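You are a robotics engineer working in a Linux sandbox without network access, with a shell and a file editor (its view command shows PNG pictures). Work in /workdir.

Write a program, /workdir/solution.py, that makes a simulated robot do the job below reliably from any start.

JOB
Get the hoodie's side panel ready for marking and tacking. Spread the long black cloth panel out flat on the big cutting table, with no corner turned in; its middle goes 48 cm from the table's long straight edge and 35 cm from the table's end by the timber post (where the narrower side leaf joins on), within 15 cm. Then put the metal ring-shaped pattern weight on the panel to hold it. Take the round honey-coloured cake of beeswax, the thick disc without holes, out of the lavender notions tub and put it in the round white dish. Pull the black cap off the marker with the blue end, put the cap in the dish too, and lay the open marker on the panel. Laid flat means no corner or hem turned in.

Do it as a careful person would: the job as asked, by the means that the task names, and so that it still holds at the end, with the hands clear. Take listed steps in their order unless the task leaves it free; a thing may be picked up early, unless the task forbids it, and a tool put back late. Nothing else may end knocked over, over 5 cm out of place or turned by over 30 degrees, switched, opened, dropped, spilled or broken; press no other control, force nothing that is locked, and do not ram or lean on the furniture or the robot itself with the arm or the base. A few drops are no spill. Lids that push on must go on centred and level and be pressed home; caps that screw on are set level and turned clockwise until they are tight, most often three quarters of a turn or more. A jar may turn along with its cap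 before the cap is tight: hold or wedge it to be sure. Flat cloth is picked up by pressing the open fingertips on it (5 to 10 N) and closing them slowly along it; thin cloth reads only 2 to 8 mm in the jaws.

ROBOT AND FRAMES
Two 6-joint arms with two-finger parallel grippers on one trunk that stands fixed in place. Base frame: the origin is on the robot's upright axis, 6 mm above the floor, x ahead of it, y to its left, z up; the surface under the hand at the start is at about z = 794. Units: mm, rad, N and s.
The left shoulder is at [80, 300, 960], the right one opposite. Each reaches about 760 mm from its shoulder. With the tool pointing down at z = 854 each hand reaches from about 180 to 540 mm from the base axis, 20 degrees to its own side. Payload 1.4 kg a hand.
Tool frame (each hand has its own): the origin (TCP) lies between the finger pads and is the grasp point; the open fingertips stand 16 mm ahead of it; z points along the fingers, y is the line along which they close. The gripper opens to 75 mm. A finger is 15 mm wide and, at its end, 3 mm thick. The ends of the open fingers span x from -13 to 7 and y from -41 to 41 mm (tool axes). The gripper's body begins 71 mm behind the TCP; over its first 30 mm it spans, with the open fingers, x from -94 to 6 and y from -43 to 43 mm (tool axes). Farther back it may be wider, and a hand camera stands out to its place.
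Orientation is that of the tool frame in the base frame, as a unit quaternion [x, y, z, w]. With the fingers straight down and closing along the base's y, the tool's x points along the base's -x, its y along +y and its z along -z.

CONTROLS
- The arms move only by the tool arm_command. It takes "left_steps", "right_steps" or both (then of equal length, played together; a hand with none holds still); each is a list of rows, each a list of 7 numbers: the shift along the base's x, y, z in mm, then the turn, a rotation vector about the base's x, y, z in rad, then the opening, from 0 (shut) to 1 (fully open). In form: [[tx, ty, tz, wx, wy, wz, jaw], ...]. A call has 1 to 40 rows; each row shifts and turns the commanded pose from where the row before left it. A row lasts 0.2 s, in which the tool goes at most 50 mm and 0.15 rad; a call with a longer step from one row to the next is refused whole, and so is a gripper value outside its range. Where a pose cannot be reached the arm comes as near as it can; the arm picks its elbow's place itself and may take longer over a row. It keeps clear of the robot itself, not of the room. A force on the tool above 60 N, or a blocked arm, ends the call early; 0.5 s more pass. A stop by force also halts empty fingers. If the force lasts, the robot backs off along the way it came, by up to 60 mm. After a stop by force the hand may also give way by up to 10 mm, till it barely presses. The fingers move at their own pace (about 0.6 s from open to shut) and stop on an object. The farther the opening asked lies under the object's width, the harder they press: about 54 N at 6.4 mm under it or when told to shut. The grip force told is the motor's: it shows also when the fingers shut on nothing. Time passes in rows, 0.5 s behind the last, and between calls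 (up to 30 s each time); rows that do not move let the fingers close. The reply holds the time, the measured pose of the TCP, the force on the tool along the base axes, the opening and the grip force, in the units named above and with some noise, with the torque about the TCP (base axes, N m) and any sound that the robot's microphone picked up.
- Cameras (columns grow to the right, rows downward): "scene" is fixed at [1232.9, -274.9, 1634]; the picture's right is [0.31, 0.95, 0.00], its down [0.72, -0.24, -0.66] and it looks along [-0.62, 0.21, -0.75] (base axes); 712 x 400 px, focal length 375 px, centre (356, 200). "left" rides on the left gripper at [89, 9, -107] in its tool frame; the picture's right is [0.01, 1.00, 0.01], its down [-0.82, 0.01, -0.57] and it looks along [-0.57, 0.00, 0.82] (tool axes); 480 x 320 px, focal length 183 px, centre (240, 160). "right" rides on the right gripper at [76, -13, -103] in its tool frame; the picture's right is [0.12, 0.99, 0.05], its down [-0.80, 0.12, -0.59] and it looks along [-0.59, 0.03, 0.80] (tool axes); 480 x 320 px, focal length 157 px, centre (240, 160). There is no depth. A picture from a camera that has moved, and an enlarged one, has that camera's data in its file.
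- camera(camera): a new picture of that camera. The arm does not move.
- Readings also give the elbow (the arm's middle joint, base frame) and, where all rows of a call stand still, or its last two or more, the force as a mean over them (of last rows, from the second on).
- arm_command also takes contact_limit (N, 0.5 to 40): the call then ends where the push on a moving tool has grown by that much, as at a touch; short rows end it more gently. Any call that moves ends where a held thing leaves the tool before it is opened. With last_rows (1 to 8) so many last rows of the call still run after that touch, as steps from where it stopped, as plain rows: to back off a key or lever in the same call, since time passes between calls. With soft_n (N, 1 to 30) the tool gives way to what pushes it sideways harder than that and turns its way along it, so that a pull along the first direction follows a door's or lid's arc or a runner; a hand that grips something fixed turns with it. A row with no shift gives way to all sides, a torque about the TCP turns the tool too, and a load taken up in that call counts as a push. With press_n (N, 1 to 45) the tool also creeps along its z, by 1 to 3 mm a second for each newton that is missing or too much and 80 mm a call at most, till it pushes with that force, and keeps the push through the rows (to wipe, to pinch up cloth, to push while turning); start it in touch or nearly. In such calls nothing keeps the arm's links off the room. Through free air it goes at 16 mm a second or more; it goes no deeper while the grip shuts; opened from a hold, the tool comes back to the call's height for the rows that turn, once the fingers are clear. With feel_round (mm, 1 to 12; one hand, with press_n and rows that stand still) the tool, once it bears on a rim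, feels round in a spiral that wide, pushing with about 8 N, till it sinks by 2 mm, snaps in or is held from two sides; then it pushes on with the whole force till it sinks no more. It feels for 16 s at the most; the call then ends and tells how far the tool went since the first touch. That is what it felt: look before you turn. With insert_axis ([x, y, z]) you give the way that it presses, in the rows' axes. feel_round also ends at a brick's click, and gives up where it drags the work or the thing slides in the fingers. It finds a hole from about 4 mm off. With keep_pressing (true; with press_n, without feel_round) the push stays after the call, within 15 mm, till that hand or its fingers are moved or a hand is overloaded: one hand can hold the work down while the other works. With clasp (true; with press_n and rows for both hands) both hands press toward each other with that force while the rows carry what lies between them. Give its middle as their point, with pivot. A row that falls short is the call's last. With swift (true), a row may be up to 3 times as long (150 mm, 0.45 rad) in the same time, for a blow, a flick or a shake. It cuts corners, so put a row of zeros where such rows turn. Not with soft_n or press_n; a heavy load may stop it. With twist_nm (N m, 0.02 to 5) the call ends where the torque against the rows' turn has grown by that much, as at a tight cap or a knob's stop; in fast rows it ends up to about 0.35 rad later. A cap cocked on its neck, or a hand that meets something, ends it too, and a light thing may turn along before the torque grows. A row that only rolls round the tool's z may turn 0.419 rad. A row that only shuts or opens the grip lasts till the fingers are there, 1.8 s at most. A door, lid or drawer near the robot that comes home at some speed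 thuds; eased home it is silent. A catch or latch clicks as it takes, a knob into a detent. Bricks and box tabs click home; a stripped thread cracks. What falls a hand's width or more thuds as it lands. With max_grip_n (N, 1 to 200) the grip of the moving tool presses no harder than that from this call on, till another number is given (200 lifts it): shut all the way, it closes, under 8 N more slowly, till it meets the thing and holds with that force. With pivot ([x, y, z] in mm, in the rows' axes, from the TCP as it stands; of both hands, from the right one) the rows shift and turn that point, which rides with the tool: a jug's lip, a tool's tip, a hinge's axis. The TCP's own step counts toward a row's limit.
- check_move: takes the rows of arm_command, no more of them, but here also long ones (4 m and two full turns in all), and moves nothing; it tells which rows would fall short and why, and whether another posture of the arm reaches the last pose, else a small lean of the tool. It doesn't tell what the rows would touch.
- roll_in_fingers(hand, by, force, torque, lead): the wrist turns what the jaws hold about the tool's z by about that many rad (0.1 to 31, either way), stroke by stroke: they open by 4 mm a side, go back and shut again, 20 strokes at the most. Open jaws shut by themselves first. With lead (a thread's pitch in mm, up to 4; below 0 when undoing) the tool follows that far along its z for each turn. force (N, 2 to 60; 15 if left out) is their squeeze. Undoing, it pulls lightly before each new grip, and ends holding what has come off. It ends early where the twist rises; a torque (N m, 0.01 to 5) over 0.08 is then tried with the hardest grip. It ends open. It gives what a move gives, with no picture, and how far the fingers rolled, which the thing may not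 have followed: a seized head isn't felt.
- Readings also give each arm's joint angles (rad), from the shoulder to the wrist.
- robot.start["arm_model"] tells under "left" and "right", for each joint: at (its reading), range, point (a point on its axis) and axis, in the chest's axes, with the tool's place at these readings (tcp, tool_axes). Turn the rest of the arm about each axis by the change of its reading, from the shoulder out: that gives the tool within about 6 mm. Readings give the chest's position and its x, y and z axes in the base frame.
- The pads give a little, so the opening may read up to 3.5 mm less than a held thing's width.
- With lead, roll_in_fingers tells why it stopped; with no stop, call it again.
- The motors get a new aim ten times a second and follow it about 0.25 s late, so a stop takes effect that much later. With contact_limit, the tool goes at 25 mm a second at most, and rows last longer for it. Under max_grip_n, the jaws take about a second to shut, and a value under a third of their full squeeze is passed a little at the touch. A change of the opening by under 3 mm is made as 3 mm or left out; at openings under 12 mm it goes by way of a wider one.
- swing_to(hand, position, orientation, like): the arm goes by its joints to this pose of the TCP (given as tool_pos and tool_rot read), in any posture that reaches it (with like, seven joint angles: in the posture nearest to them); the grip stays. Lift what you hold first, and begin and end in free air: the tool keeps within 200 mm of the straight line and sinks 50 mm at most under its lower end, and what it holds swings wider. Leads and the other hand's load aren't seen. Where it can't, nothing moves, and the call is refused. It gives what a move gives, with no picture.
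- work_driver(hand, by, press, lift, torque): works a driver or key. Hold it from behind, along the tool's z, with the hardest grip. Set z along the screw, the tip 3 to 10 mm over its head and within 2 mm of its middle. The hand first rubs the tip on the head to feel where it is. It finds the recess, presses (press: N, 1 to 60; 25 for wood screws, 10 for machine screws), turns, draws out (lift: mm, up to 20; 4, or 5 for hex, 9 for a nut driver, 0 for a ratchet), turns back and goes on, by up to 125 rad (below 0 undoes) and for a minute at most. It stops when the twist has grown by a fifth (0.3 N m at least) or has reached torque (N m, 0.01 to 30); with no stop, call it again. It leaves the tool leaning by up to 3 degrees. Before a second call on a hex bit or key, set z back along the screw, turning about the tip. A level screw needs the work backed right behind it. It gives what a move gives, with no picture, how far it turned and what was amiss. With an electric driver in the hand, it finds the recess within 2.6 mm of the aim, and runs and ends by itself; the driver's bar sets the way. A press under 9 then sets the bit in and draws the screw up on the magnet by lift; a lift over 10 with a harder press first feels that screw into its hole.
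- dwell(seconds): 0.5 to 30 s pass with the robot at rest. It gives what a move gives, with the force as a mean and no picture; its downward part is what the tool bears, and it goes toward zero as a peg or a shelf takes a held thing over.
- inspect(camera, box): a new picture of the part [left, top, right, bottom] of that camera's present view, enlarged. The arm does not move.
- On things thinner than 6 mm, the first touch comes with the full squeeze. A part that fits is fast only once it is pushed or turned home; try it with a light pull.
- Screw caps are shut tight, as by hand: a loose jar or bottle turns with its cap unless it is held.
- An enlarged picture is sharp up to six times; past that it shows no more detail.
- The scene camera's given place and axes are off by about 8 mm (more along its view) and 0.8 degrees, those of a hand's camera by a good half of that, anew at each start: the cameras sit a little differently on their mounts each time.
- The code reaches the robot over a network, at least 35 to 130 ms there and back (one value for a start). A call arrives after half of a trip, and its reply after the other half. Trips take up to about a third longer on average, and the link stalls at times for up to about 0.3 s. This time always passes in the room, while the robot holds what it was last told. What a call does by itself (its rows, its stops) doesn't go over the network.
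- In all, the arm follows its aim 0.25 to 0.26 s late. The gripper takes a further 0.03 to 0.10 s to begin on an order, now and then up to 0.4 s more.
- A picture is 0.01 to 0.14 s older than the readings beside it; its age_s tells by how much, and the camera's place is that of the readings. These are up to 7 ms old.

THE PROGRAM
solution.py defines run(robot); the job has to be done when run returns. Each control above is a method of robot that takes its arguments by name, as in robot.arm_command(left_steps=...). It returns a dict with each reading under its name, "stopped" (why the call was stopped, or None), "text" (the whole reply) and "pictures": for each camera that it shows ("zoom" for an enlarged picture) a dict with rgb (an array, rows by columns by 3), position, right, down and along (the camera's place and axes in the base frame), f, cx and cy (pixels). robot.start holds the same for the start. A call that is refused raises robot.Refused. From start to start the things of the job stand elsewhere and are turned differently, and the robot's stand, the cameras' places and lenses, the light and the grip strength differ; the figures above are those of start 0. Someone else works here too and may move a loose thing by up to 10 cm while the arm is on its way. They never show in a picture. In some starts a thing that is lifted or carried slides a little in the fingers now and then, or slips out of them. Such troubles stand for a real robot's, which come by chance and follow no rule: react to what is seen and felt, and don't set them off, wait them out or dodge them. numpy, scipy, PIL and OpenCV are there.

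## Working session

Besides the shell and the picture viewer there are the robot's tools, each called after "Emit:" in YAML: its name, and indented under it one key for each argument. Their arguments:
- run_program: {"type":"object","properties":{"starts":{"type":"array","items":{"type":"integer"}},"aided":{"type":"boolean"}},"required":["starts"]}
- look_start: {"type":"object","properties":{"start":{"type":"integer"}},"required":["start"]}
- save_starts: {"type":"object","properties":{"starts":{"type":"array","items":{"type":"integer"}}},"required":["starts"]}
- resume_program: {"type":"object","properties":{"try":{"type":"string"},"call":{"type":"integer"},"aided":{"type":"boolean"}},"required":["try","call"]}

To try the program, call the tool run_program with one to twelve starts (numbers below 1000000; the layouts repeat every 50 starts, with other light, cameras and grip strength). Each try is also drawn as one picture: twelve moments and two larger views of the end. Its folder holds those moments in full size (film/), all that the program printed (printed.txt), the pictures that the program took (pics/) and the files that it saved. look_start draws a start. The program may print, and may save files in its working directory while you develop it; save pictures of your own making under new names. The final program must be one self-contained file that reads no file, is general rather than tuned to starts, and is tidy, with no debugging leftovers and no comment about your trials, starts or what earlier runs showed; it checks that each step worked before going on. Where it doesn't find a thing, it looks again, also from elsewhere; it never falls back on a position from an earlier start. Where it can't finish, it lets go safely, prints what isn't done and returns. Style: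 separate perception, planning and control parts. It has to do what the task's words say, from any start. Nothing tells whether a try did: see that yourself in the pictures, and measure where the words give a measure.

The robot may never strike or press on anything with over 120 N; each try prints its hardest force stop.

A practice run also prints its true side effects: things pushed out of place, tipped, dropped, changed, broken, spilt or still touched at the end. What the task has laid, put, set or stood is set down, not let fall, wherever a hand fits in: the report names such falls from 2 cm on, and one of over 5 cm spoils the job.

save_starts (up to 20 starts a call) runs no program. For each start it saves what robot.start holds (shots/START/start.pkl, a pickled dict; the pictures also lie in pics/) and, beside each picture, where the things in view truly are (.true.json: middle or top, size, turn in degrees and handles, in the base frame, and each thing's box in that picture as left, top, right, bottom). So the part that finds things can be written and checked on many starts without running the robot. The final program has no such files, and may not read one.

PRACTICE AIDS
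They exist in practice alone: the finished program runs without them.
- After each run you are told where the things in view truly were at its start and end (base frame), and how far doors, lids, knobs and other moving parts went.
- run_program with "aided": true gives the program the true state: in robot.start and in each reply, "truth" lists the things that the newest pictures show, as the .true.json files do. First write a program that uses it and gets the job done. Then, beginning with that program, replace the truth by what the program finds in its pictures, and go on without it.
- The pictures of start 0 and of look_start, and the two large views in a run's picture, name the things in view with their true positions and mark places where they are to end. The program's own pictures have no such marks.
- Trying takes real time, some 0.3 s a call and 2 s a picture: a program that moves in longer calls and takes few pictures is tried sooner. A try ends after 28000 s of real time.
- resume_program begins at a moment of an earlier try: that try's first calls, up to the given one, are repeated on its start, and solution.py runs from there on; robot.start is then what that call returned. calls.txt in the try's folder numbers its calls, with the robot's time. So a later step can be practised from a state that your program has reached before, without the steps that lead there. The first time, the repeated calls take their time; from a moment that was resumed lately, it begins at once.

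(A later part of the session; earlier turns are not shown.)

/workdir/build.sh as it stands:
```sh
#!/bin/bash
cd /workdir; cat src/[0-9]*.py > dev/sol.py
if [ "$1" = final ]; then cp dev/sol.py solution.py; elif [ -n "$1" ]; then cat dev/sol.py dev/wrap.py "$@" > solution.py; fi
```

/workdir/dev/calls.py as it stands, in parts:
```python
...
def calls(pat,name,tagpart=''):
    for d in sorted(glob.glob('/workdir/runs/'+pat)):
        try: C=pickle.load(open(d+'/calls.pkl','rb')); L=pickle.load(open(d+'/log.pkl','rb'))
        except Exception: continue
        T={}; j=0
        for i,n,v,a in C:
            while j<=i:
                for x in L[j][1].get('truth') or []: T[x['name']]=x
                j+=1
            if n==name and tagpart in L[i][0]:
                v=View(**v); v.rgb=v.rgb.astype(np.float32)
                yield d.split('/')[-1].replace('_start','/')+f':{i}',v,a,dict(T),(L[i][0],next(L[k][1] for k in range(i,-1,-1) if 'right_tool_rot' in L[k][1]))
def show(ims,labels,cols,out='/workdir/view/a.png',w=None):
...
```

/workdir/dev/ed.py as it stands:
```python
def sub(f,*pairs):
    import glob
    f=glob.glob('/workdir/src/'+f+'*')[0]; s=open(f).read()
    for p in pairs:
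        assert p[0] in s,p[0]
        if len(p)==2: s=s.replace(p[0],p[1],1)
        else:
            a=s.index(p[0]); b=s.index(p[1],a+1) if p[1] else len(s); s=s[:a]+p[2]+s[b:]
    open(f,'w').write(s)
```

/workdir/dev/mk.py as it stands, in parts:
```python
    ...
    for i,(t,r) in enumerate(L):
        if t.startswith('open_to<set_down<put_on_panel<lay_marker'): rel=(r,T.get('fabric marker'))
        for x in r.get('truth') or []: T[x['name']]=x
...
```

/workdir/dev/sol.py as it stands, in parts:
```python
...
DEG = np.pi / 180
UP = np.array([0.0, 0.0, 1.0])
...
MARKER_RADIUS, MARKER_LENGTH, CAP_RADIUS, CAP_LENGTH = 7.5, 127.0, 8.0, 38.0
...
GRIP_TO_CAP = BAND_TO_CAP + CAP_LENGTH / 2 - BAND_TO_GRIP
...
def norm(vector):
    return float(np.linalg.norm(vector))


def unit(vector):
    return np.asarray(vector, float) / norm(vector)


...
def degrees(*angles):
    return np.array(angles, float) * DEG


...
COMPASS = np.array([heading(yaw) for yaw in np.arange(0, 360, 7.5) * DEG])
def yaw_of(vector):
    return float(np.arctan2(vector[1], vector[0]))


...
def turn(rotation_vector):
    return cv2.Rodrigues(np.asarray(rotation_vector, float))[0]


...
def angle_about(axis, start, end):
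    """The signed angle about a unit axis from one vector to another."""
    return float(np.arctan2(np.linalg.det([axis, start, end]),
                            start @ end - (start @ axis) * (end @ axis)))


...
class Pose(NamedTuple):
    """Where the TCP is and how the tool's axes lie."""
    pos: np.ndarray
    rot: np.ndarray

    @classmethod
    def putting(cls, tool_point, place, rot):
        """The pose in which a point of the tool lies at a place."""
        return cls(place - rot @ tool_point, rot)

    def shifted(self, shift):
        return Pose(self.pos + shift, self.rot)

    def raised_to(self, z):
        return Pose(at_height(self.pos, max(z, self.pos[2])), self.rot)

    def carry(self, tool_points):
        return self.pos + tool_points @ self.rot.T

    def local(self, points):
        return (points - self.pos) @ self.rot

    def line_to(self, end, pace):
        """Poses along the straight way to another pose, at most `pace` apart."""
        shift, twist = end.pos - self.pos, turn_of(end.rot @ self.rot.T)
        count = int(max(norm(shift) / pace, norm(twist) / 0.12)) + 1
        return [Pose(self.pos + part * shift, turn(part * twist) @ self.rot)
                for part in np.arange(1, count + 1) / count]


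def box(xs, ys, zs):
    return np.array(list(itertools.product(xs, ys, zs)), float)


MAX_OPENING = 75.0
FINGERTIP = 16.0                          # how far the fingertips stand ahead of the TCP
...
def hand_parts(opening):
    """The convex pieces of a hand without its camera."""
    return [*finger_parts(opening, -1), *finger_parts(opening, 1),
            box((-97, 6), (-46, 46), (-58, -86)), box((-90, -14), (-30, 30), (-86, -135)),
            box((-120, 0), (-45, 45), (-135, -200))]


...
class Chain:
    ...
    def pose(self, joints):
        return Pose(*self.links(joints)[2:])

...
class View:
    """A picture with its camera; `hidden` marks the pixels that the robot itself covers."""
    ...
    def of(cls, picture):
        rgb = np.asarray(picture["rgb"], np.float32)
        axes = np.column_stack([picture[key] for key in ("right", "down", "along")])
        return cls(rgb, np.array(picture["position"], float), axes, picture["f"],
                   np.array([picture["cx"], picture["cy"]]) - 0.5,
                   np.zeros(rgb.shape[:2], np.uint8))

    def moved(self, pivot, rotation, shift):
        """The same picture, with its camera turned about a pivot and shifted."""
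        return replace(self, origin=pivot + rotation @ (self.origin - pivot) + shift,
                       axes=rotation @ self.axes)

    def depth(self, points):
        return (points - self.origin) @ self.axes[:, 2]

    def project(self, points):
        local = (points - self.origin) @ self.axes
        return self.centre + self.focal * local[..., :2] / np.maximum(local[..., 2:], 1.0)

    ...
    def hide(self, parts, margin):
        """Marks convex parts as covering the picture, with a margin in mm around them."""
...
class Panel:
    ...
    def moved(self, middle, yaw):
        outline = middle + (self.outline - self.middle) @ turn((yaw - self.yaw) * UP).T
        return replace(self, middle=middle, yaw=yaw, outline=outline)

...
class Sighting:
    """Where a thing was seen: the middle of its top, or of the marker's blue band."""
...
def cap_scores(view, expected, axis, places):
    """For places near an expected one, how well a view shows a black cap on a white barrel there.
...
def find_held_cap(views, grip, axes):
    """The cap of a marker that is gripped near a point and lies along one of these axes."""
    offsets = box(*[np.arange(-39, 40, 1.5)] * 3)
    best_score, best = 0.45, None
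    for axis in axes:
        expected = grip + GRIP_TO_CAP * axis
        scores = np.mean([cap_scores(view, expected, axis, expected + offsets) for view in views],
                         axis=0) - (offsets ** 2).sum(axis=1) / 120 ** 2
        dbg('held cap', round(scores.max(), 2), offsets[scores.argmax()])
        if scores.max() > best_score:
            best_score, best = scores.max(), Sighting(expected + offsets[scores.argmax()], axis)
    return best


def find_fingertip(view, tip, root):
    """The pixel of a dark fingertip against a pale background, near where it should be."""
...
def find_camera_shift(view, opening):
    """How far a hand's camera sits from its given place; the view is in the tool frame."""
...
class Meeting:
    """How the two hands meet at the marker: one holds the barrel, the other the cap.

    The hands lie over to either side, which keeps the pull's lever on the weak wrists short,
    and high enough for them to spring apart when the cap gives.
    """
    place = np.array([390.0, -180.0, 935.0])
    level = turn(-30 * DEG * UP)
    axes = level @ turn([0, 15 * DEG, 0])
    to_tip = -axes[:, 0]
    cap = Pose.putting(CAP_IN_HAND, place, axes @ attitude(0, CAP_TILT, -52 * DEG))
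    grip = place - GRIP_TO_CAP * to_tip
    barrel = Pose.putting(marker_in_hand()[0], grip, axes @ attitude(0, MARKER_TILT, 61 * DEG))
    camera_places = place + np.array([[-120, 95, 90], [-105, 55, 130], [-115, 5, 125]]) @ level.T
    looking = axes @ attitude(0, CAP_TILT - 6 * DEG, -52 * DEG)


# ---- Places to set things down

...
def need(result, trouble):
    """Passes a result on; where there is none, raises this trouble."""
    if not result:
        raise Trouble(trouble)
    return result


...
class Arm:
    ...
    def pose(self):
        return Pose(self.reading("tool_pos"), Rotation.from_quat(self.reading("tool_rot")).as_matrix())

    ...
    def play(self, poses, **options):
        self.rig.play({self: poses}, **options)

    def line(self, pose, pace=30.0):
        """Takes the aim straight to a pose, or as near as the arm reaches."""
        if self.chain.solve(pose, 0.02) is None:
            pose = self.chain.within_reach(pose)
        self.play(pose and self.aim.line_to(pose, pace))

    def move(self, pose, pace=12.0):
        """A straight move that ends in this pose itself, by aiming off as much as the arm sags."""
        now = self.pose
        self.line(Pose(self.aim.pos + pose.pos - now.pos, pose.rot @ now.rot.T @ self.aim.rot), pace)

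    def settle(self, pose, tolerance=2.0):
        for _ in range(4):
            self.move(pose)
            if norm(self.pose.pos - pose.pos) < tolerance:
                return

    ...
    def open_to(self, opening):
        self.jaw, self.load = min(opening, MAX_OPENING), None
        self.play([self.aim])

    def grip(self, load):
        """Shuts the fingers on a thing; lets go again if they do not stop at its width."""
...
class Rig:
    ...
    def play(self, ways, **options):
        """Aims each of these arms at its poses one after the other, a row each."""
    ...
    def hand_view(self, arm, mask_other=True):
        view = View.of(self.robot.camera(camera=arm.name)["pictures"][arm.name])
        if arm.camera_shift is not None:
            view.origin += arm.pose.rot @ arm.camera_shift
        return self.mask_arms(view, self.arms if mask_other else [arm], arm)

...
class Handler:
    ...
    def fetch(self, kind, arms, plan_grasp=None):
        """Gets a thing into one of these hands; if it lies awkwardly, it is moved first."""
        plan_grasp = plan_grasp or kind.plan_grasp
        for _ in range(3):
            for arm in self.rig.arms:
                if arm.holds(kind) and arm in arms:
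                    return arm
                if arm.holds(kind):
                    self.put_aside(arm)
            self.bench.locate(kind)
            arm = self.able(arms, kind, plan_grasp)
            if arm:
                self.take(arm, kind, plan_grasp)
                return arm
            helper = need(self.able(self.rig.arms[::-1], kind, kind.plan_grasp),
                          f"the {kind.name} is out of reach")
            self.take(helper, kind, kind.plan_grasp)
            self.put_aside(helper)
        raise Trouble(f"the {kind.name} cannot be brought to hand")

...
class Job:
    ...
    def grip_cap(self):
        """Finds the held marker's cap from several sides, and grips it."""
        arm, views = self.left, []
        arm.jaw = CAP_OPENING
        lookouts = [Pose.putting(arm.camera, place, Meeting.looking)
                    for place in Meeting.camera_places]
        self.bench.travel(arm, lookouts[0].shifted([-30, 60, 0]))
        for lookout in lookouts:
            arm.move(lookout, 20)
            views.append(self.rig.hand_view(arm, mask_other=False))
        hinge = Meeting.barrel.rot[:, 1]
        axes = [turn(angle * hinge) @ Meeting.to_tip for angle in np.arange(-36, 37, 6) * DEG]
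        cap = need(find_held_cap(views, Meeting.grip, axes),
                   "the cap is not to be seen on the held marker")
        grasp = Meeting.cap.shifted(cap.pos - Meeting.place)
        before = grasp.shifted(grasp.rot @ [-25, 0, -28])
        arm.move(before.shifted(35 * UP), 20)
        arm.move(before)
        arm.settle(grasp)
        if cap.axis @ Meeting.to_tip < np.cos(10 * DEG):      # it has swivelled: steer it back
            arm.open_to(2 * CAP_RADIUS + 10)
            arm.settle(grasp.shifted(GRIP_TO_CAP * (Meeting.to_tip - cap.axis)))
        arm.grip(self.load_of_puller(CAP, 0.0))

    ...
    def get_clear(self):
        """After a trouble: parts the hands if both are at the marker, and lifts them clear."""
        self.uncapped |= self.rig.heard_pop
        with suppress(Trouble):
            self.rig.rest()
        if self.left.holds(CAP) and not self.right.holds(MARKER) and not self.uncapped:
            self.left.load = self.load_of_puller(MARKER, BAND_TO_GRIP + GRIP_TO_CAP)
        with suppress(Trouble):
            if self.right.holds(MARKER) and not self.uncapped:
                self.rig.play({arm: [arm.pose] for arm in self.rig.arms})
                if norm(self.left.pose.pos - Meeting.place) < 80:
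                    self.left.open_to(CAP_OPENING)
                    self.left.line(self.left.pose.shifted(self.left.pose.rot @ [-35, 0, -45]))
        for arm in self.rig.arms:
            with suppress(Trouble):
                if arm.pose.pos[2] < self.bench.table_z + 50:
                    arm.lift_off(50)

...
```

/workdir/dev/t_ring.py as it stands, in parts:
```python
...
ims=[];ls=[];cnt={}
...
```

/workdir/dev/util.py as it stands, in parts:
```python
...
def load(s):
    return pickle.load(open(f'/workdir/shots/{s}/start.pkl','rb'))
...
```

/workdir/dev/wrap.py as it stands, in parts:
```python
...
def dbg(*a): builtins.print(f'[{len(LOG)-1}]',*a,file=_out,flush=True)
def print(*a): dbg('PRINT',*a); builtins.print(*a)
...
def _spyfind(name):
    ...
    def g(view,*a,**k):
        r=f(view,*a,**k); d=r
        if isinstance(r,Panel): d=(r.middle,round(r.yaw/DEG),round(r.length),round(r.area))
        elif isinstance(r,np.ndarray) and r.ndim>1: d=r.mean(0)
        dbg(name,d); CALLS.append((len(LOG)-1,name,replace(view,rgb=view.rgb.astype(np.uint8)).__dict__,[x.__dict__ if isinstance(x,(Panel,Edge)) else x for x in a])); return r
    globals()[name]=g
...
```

View /workdir/view/a.png

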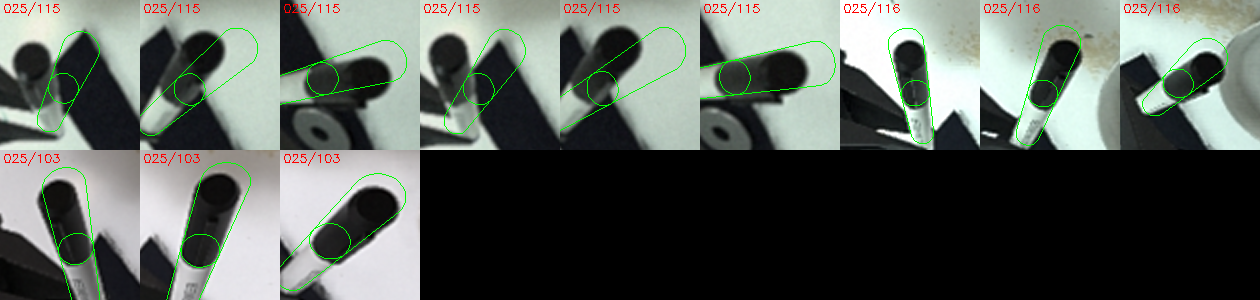

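```bash
cd /workdir/dev && awk '{n=substr($1,2)+0; if((n>=160&&n<=164)||(n>=217&&n<=231)) print}' ../runs/025_start115/trace.txt | grep -v "held cap" | sed 's/  */ /g' | cut -c1-150; python3 - <<'E'
from calls import *
import re
d='../runs/025_start115'; L=pickle.load(open(d+'/log.pkl','rb'))
P=lambda r,h='left':Pose(np.array(r[h+'_tool_pos']),Rotation.from_quat(r[h+'_tool_rot']).as_matrix())
views=[];T={}
for i,(tag,r) in enumerate(L):
    T.update({t['name']:t for t in r.get('truth') or []})
    if tag.startswith('hand_view<grip_cap'):
        v=View.of(r['pictures']['left']); p=P(L[i-1][1]); v.origin+=p.rot@[-2.2,-2.2,6.4]; v.hide([p.carry(x) for x in hand_parts(52)],3); views.append(v)
    if len(views)==3:
        print('true cap - place',T['marker cap']['centre']-Meeting.place,'f',v.focal, 'to_tip',Meeting.to_tip*10)
        for pre in ([0,0,0],[30,-20,-20]):
            off=box(*[np.arange(-60,61,2.)]*3); e=Meeting.place+pre
            S=np.array([cap_scores(v,e,Meeting.to_tip,e+off) for v in views]); k=S.mean(0).argmax(); print(S[:,k]*100,S.max(1)*100,off[k]+pre)
        views=[]
E
```

```text
[161] t=216 l n=4 [ 419.2 -165.7 986. ] lag [ -8.7 -11.5 7. ] [-2. 0.6 -1.8] F [ 4.6 -8.1 1.9] T [0. 0.5 0.4] o 51.8 line<move<grip_cap<pull_cap<attem
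[162] t=217 l n=4 [ 423. -164.8 973.8] lag [-14.5 -24.7 31.7] [-6. -0.8 -3.8] F [-1. -3.1 2.2] T [-0.9 0.3 -0.1] o 51.5 line<move<grip_cap<pull_cap<at
[163] t=218 l n=5 [ 427. -173.1 956.7] lag [ 1.8 -22.5 62.1] [-9.3 -4.9 -3.1] F [-2.1 1.7 6. ] T [-0.9 0. -1.1] o 51.5 line<move<settle<grip_cap<pull_
[164] t=220 l n=3 [ 425.9 -177.7 939.5] lag [ 17.1 -25. 75.3] [-11.3 -7.1 -1.7] F [-3.6 2.9 8.9] T [ 0.2 -0.7 -0.5] o 51.5 line<move<settle<grip_cap<p
[217] t=290 l n=4 [ 422.2 -150.4 981.3] lag [-2.7 -3.6 -1.8] [-0.5 0.9 -0.7] F [ 5.7 -4.7 1.5] T [-0.9 0.4 -0.2] o 51.8 line<move<grip_cap<pull_cap<at
[218] t=291 l n=3 [ 423.1 -141.4 947.5] lag [-2.9 -1.1 -6.1] [ 0.2 1.2 -0.4] F [ 4.6 -4.7 1. ] T [ 0.4 1.3 -0.1] o 51.8 line<move<grip_cap<pull_cap<at
[219] t=292 l n=4 [ 409.2 -164. 942.9] lag [1.2 2.4 7.8] [-0.7 -0.7 -0.1] F [-1.3 2.7 2.5] T [ 0.5 0.9 -0.9] o 51.8 line<move<settle<grip_cap<pull_cap
[220] t=293 l n=2 [ 405.3 -165.5 924.6] lag [1.4 4.4 3.5] [-0.1 -0.5 -0.1] F [1. 0.5 0.6] T [ 0.5 -0.3 0. ] o 51.8 line<move<settle<grip_cap<pull_cap<
[221] t=294 l n=1 [ 404.1 -168.2 925.6] lag [0.4 3.8 0.1] [ 0.2 -0.2 -0.1] F [-6.6 6.9 -0.2] T [-0.2 -0.6 -0.4] o 51.8 line<move<settle<grip_cap<pull_
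[222] t=295 l n=1 [ 405.1 -168.6 928. ] lag [ 0.3 2.7 -0.8] [ 0. -0.2 0.1] F [ 3.6 -3. 1. ] T [1.2 0.1 0. ] o 51.8 line<move<settle<grip_cap<pull_cap<
[223] t=296 l n=1 [ 403.7 -171.7 930.5] lag [-1.1 -0.4 1.7] [-0.5 -0.6 -0.4] F [ 2.5 -2.5 -0.4] T [-0.3 0. -0.8] o 28.1 open_to<grip_cap<pull_cap<atte
[224] t=297 l n=2 [ 395. -180.4 936.7] lag [ 1.5 7.2 -4.6] [0.6 0.1 0.3] F [-7.1 7.1 -2.4] T [-0.8 -0.9 -0.6] o 24.8 line<move<settle<grip_cap<pull_ca
[225] t=298 l n=1 [ 394.1 -181.9 939.4] lag [ 3.2 13.3 -8.1] [1.9 0.9 1.3] F [ 0.1 4. -0.5] T [-0.3 0.6 -0.4] o 25.2 line<move<settle<grip_cap<pull_ca
[226] t=299 l n=1 [ 394.2 -184.2 939.8] lag [ 4.9 17.1 -11.3] [3. 1.2 2.2] F [-5. 8.6 -1.4] T [-0.4 0.3 0.3] o 25.2 line<move<settle<grip_cap<pull_cap
[227] t=300 l n=1 [ 394.8 -186.4 940.1] lag [ 7.3 18.7 -14.2] [3.8 1.4 2.7] F [-4.1 7.3 -1.6] T [ 0.4 -0.2 1.1] o 25.2 line<move<settle<grip_cap<pull_
[228] t=301 l n=4 [ 394.7 -185.5 938.8] lag [ 7.2 19.6 -15.5] [4.3 1.4 2.9] F [-3.1 6.7 0.7] T [1. 1.3 1. ] o 14.4 grip<grip_cap<pull_cap<attempt
[229] TEXT ['heard: pop']
[229] pull 14.131441668905294 109.93428628339252
[230] t=306 l n=3 [ 371.1 -173.4 937. ] lag [-2.7 0. -8.3] [ 0.7 0.8 -0.5] F [ 7.2 -7.1 -0.5] T [ 0.8 0.7 -1. ] o 14.4 line<pull_cap<attempt<_run_code
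[231] t=310 r n=20 [ 472.9 -536.1 845.9] lag [2.9 3.9 4.2] [ 0.1 -0.9 0.1] F [-5. 2.9 -0.9] T [ 0.1 -0.4 -0.2] o 14.0 travel<park<move_cap<attempt
true cap - place [21.  8.  7.] f 179.6 to_tip [-8.4  4.8  2.6]
[51.3 51.1 59.2] [63.4 68.4 75.6] [ 54. -60.  36.]
[57.5 82.8 57.1] [65.9 90.  81.5] [14. 10. 16.]
true cap - place [16. 11.  7.] f 179.6 to_tip [-8.4  4.8  2.6]
[51.5 44.4 68.2] [62.2 65.6 72.4] [ 54. -60. -32.]
[69.4 81.3 62.1] [76.3 88.7 79.6] [ 8. 14. 18.]
```

```bash
cd /workdir/dev && cat > t_held2.py <<'E'
from calls import *
import re,time
from multiprocessing import Pool
def one(d):
    out=[]
    L=pickle.load(open(d+'/log.pkl','rb')); C=pickle.load(open(d+'/calls.pkl','rb'))
    sh=np.zeros(3)
    for i,s in re.findall(r'\[(\d+)\] find_camera_shift \[(.*)\]',open(d+'/trace.txt').read()):
        if 'left' in L[int(i)][1]['pictures']: sh=np.array(s.split(),float)
    P=lambda r,h='left':Pose(np.array(r[h+'_tool_pos']),Rotation.from_quat(r[h+'_tool_rot']).as_matrix())
    views=[];T={}
    for i,(tag,r) in enumerate(L):
        T.update({t['name']:t for t in r.get('truth') or []})
        if tag.startswith('hand_view<grip_cap') and 'left' in r['pictures']:
            v=View.of(r['pictures']['left']); p=P(L[i-1][1]); v.origin+=p.rot@sh; v.hide([p.carry(x) for x in hand_parts(52)],3); views.append(v)
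        if len(views)<3: continue
        sc=[]; sol.dbg=lambda *a: sc.append(a[1]); A=list(itertools.product(range(-36,37,6),(-24,-12,0,12,24))); hinge=Meeting.barrel.rot[:,1]; o=np.cross(hinge,Meeting.to_tip)
        t=time.time(); c=find_held_cap(views,Meeting.grip,[turn(a*DEG*hinge)@turn(b*DEG*o)@Meeting.to_tip for a,b in A]); t=time.time()-t
        ta=angle_about(hinge,Meeting.to_tip,unit(np.array(T['marker cap']['centre'])-T['fabric marker']['centre']))/DEG if T else 0
        l=d.split('/')[-1].replace('_start','/'); S=np.reshape(sc,(-1,5)); ims=[]
        s=f"{l} {t:.0f}s true {ta:.0f} found {A[np.argmax(sc)]} {c.pos-Meeting.place} {(100*S.max(0)).astype(int)}"
        for v in views:
            k=360/v.focal; im=cv2.resize(v.rgb,None,fx=k,fy=k,interpolation=cv2.INTER_CUBIC)
            ac=unit(np.cross(c.axis,UP)); rim=8*COMPASS[:,:2]@[ac,np.cross(c.axis,ac)]
            for ee in ((-1,1),(-1,-3.6)):
                pts=np.vstack([c.pos+rim+e*19*c.axis for e in ee])
                cv2.polylines(im,[cv2.convexHull((v.project(pts)*k+.5).astype(np.int32))],True,(0,255,0),1)
            im=cv2.copyMakeBorder(im,200,200,200,200,0); u,w=(v.project(c.pos)*k+200).astype(int); ims.append(im[w-55:w+65,u-65:u+55])
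        out.append((s,ims,l)); views=[]
    return out
R=sum(Pool(2).map(one,sorted(sum([glob.glob('/workdir/runs/'+p) for p in sys.argv[1:]],[]))),[])
print('\n'.join(r[0] for r in R)); show(sum([r[1] for r in R],[]),sum([[r[2]]*3 for r in R],[]),12)
E
OMP_NUM_THREADS=1 python3 t_held2.py '025*' '022*' '019*' 021_start113
```

```text
021/113 7s true -0 found (0, 0) [ 6.  -6.   4.5] [62 78 89 67 55]
022/100 6s true 1 found (6, 0) [  0.4 -16.9  10.2] [56 69 90 81 65]
022/101 7s true -4 found (-6, 0) [  5.    5.9 -12. ] [56 74 93 89 78]
022/102 6s true 0 found (0, 0) [ 3.  -3.   4.5] [70 82 92 62 56]
022/104 6s true -1 found (0, 12) [  1.  -12.6  -7.1] [51 60 88 96 82]
022/105 6s true -1 found (0, 0) [-1.5 -6.   6. ] [ 63  77 105  83  62]
022/106 6s true 2 found (6, 0) [ -1.1 -33.4  11.7] [56 54 90 88 71]
022/107 6s true -1 found (-6, 0) [18.5  4.4 -4.5] [59 63 83 62 46]
022/108 6s true -0 found (0, 0) [ 1.5 -3.   4.5] [62 78 91 66 53]
022/109 6s true -1 found (0, -12) [14.2  4.7 15.1] [61 74 62 50 37]
022/111 6s true 1 found (12, 12) [ -9.3 -25.4   6.8] [59 62 88 90 72]
022/112 6s true -2 found (0, 0) [  6. -12.   3.] [71 62 93 91 75]
022/25 5s true 1 found (0, 0) [  1.5 -10.5   9. ] [50 66 79 72 62]
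025/102 6s true 1 found (0, 0) [ 1.5 -1.5  6. ] [60 84 91 65 57]
025/103 6s true -0 found (0, 0) [ 4.5  1.5 -1.5] [62 76 95 62 50]
025/114 7s true 2 found (6, 12) [-10.6 -11.3   4.5] [60 68 95 97 75]
025/115 7s true -3 found (-6, -12) [17.6  9.  12.2] [56 82 51 38 34]
025/115 6s true -4 found (-6, -12) [14.6 10.5 10.7] [63 92 51 43 36]
025/116 6s true -0 found (0, 0) [6.  0.  7.5] [61 80 81 56 49]
025/118 6s true 0 found (6, 0) [  0.4 -19.9  22.2] [53 67 81 73 61]
025/120 6s true -1 found (0, 0) [ 4.5  6.  -3. ] [66 75 90 56 43]
025/121 6s true -0 found (0, 0) [ 4.5  7.5 -7.5] [52 69 83 73 67]
025/122 6s true -1 found (0, 0) [-3.   6.   1.5] [61 76 82 55 46]
025/123 6s true -1 found (0, 0) [ 6. -3.  0.] [67 74 87 61 48]
```

View /workdir/view/a.png

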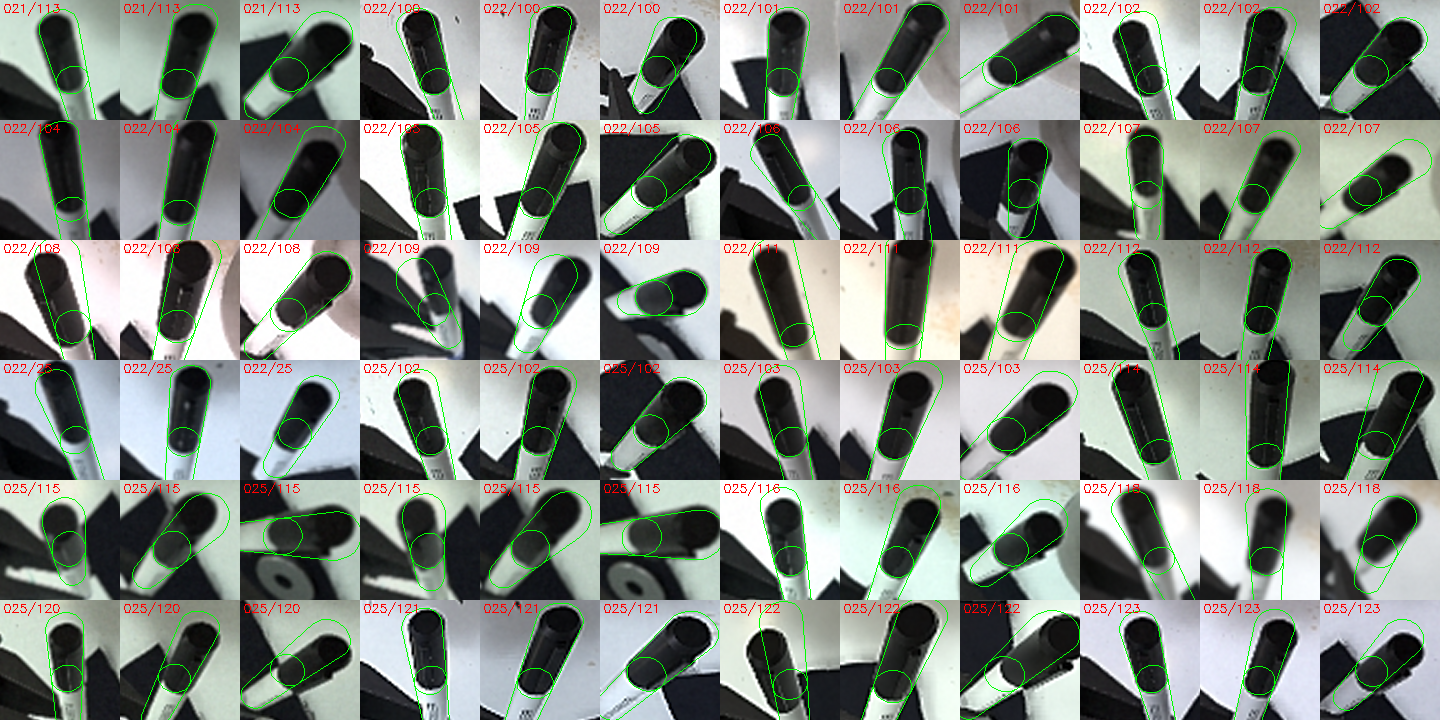

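```bash
cd /workdir && python3 - <<'E'
import sys; sys.path.insert(0,'dev')
from ed import sub
sub('40',('''    camera_places = place''','''    hinge = barrel.rot[:, 1]              # about which the marker may swivel in the fingers
    camera_places = place'''),
('''# ---- Places to set things down''','''    @classmethod
    def possible_axes(cls):
        """The ways in which the marker may point, having swivelled or with the hands askew."""
        across = np.cross(cls.hinge, cls.to_tip)
        return [turn(swivel * DEG * cls.hinge) @ turn(lean * DEG * across) @ cls.to_tip
                for swivel in range(-36, 37, 6) for lean in range(-16, 17, 8)]


# ---- Places to set things down'''),("-52 * DEG)\n\n\n    @classmethod","-52 * DEG)\n\n    @classmethod"))
sub('60',('''        hinge = Meeting.barrel.rot[:, 1]''','''                   "the cap is not''','''        cap = need(find_held_cap(views, Meeting.grip, Meeting.possible_axes()),
'''),
('''        if cap.axis @ Meeting.to_tip <''','''        arm.grip(self.load_of''','''        swivel = angle_about(Meeting.hinge, Meeting.to_tip, cap.axis)
        if abs(swivel) > 15 * DEG:                    # steer it back
            arm.open_to(2 * CAP_RADIUS + 10)
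            straight = turn(-swivel * Meeting.hinge) @ cap.axis
            arm.settle(grasp.shifted(GRIP_TO_CAP * (straight - cap.axis)))
'''),
('''                self.rig.play({arm: [arm.pose] for arm in self.rig.arms})
''','''                for arm in self.rig.arms:
                    arm.line(arm.pose, 12)
'''))
sub('50',('''        for _ in range(4):
            self.move(pose)
''','''        for _ in range(4):
            need(norm(self.pose.pos - self.aim.pos) < 35, f"the {self.name} hand is held back")
            self.move(pose)
'''))
sub('30',("        dbg('held cap', round(scores.max(), 2), offsets[scores.argmax()])\n",""),("""Sighting(expected + offsets[scores.argmax()], axis)
""","""Sighting(expected + offsets[scores.argmax()], axis)
    dbg('held cap', round(best_score, 2), best)
"""),("best_score, best = 0.45, None\n    for axis","best_score, best = 0.55, None\n    for axis"))
E
./build.sh; cd dev; cat t_tip.py; python3 - <<'E'
from calls import *
ims=[];ls=[]
for pat in ('025_start116','022_start107','022_start109'):
  for lab,v,a,T,(tag,r) in calls(pat,'find_camera_shift'):
    s=find_camera_shift(v,*a)
    if s is not None: continue
    tips = np.array([[6.0, side * (a[0] / 2 + 1.2), FINGERTIP] for side in (-1, 1)])
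    px=[find_fingertip(v, tip, tip * [0, 1.1, -0.7]) for tip in tips]; im=v.rgb.copy()
    for t,p in zip(tips,px):
        cv2.circle(im,v.project(t).round().astype(int),int(17*v.focal/v.depth(t)),(0,255,0) if p is not None else (255,0,0),1)
    c=v.project(tips).mean(0).astype(int); ims.append(im[c[1]-90:c[1]+50,c[0]-115:c[0]+115]); ls.append(lab)
show(ims,ls,6)
E
```

```text
from data import *
for d in sorted(glob.glob('../runs/008_*')):
    T,V,_=runviews(d)
    for h in('left','right'):
        o=[];n=0
        for t,c,v,r in V:
            if c!=h or t.endswith('_z') or r[c+'_opening']<74: continue
            R=Rot.from_quat(r[c+'_tool_rot']).as_matrix();p=np.array(r[c+'_tool_pos'])
            x=find_camera_shift(v.moved(p,R.T,-p),r[c+'_opening'])
            if t=='tips': print(d[-7:],h,'zoom',x,end=' ')
            elif x is not None: o.append(x)
            else: n+=1
        print('plain',len(o),n,np.median(o,0) if o else '',np.std(o,0) if o else '')
```

View /workdir/view/a.png

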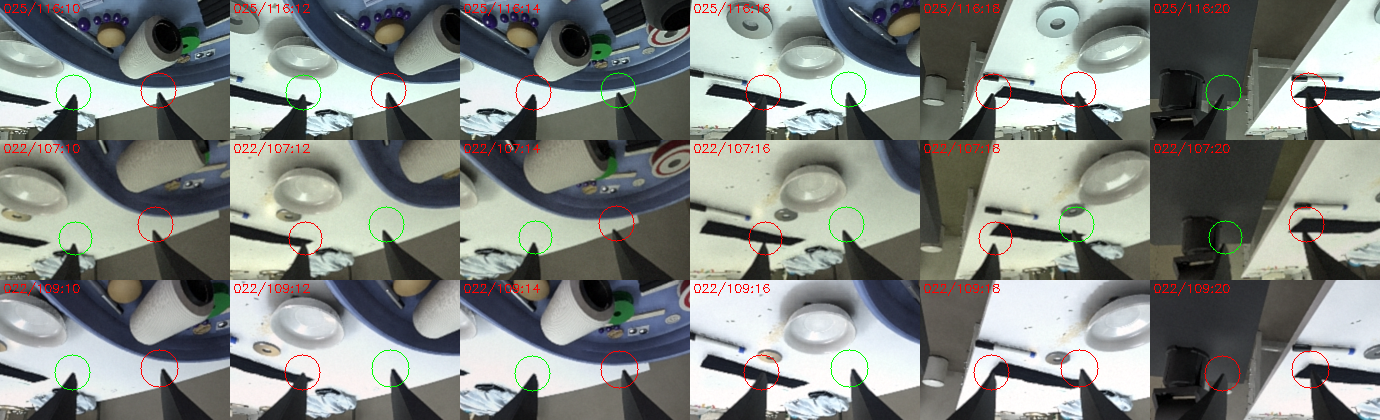

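```bash
cd /workdir && python3 - <<'E'
import sys; sys.path.insert(0,'dev')
from ed import sub
sub('30',('''    finger = pixels[labels == 1 +''',None,'''    ahead = (pixels - guess) @ unit(guess - view.project(root)) / per_mm
    finger = labels == 1 + np.bincount(labels[ahead < 0], minlength=2)[1:].argmax()
    wedge, point = (finger & (ahead > ahead[finger].max() - length) for length in (6, 1))
    return pixels[point].mean(axis=0) if 15 < wedge.sum() / per_mm ** 2 < 45 else None


def find_camera_shift(views, opening):
    """How far a hand's camera sits from its given place; the views are in the tool frame."""
    tips = np.array([[6.0, side * (opening / 2 + 1.2), FINGERTIP] for side in (-1, 1)])
    sightings = [[find_fingertip(view, tip, tip * [0, 1.1, -0.7]) for view in views] for tip in tips]
    camera = views[0]
    for pixels in itertools.product(*sightings):
        if all(pixel is not None for pixel in pixels):
            fit = least_squares(lambda shift: (camera.project(tips - shift) - pixels).ravel(),
                                np.zeros(3))
            if norm(fit.fun) * camera.depth(tips[0]) / camera.focal < 1.5 and norm(fit.x) < 20:
                return fit.x
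    return None
'''))
sub('60',('''        arm.jaw = MAX_OPENING
        for yaw in yaw_of(toward) + degrees(4, -4, 12, -12, -24, -40):''','''        arm.jaw, views = MAX_OPENING, []
        for yaw in yaw_of(toward) + degrees(4, -4, 12, -12, -24):'''),
('''                view = self.rig.hand_view(arm).moved(pos, rot.T, -pos)
                arm.camera_shift = find_camera_shift(view, arm.opening)''','''                views.append(self.rig.hand_view(arm).moved(pos, rot.T, -pos))
                arm.camera_shift = find_camera_shift(views, arm.opening)'''))
E
sed -i "s/dbg(name,d); CALLS.append((len(LOG)-1,name,replace(view,rgb=view.rgb.astype(np.uint8))/dbg(name,d); view=view[-1] if isinstance(view,list) else view; CALLS.append((len(LOG)-1,name,replace(view,rgb=view.rgb.astype(np.uint8))/" dev/wrap.py
sed -i "s/f(r'in dish \\\\w+ (\\\\d+)')/[round(np.hypot(*map(float,x.split()[:2]))) for x in re.findall(r'in dish \\\\w+ .(.*).',tr)]/" dev/sum.py
./build.sh dev/none.py; cd dev; python3 - <<'E'
from calls import *
V={}
for pat in ('025*','022*'):
  for lab,v,a,T,(tag,r) in calls(pat,'find_camera_shift'):
    V.setdefault((lab.split(':')[0],round(v.focal)),[]).append((v,a[0]))
for k,vs in V.items():
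    if len(vs)>1: print(k,[find_camera_shift([v for v,_ in vs[:n+1]],vs[0][1]) for n in range(min(4,len(vs)))],find_camera_shift([vs[-1][0]],vs[0][1]))
E
```

```text
('025/102', 172) [array([3.1, 1.6, 2.5]), array([3.1, 1.6, 2.5])] [ 1.8 -3.5 -2.3]
('025/103', 192) [None, None, array([-1.6, -0.8,  4.9])] [-1.4 -0.5  4.1]
('025/114', 182) [array([-0.5,  2.4, -1.4]), array([-0.5,  2.4, -1.4])] [ 1.9  1.9 -5.6]
('025/116', 158) [array([ 2.5, -0.8,  1.9]), array([ 2.5, -0.8,  1.9]), array([ 2.5, -0.8,  1.9]), array([ 2.5, -0.8,  1.9])] None
('025/118', 165) [None, None, None, array([-0.4,  0.9, 10.1])] [0.1 1.2 9.5]
('025/120', 191) [array([ 5.3, -0.3, -2.4]), array([ 5.3, -0.3, -2.4]), array([ 5.3, -0.3, -2.4])] [ 5.6 -0.2 -2.9]
('022/100', 190) [array([ 0. , -2.1,  1.7]), array([ 0. , -2.1,  1.7])] [ 0.1 -1.9  2.1]
('022/101', 167) [array([-6.3, -4.1,  7.4]), array([-6.3, -4.1,  7.4])] [-6.4 -3.8  7.6]
('022/102', 172) [array([3.3, 1.2, 2.8]), array([3.3, 1.2, 2.8])] [ 1.8 -3.2 -2.5]
('022/104', 172) [array([-3.2,  2.4,  1.6]), array([-3.2,  2.4,  1.6])] [-3.   2.3  1.7]
('022/106', 192) [array([4.5, 0.2, 0.3]), array([4.5, 0.2, 0.3])] [-2.  -1.9 -2.4]
('022/107', 154) [array([5.4, 2.6, 3.5]), array([5.4, 2.6, 3.5]), array([5.4, 2.6, 3.5]), array([5.4, 2.6, 3.5])] None
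('022/108', 162) [array([-4.6, -2.4,  5.1]), array([-4.6, -2.4,  5.1]), array([-4.6, -2.4,  5.1])] [-4.9 -2.2  5.6]
('022/109', 163) [array([-0.2, -1.9,  2.5]), array([-0.2, -1.9,  2.5]), array([-0.2, -1.9,  2.5]), array([-0.2, -1.9,  2.5])] None
('022/111', 192) [array([-2. , -2.2, 10.3]), array([-2. , -2.2, 10.3])] [-1.7 -2.6 10.8]
```

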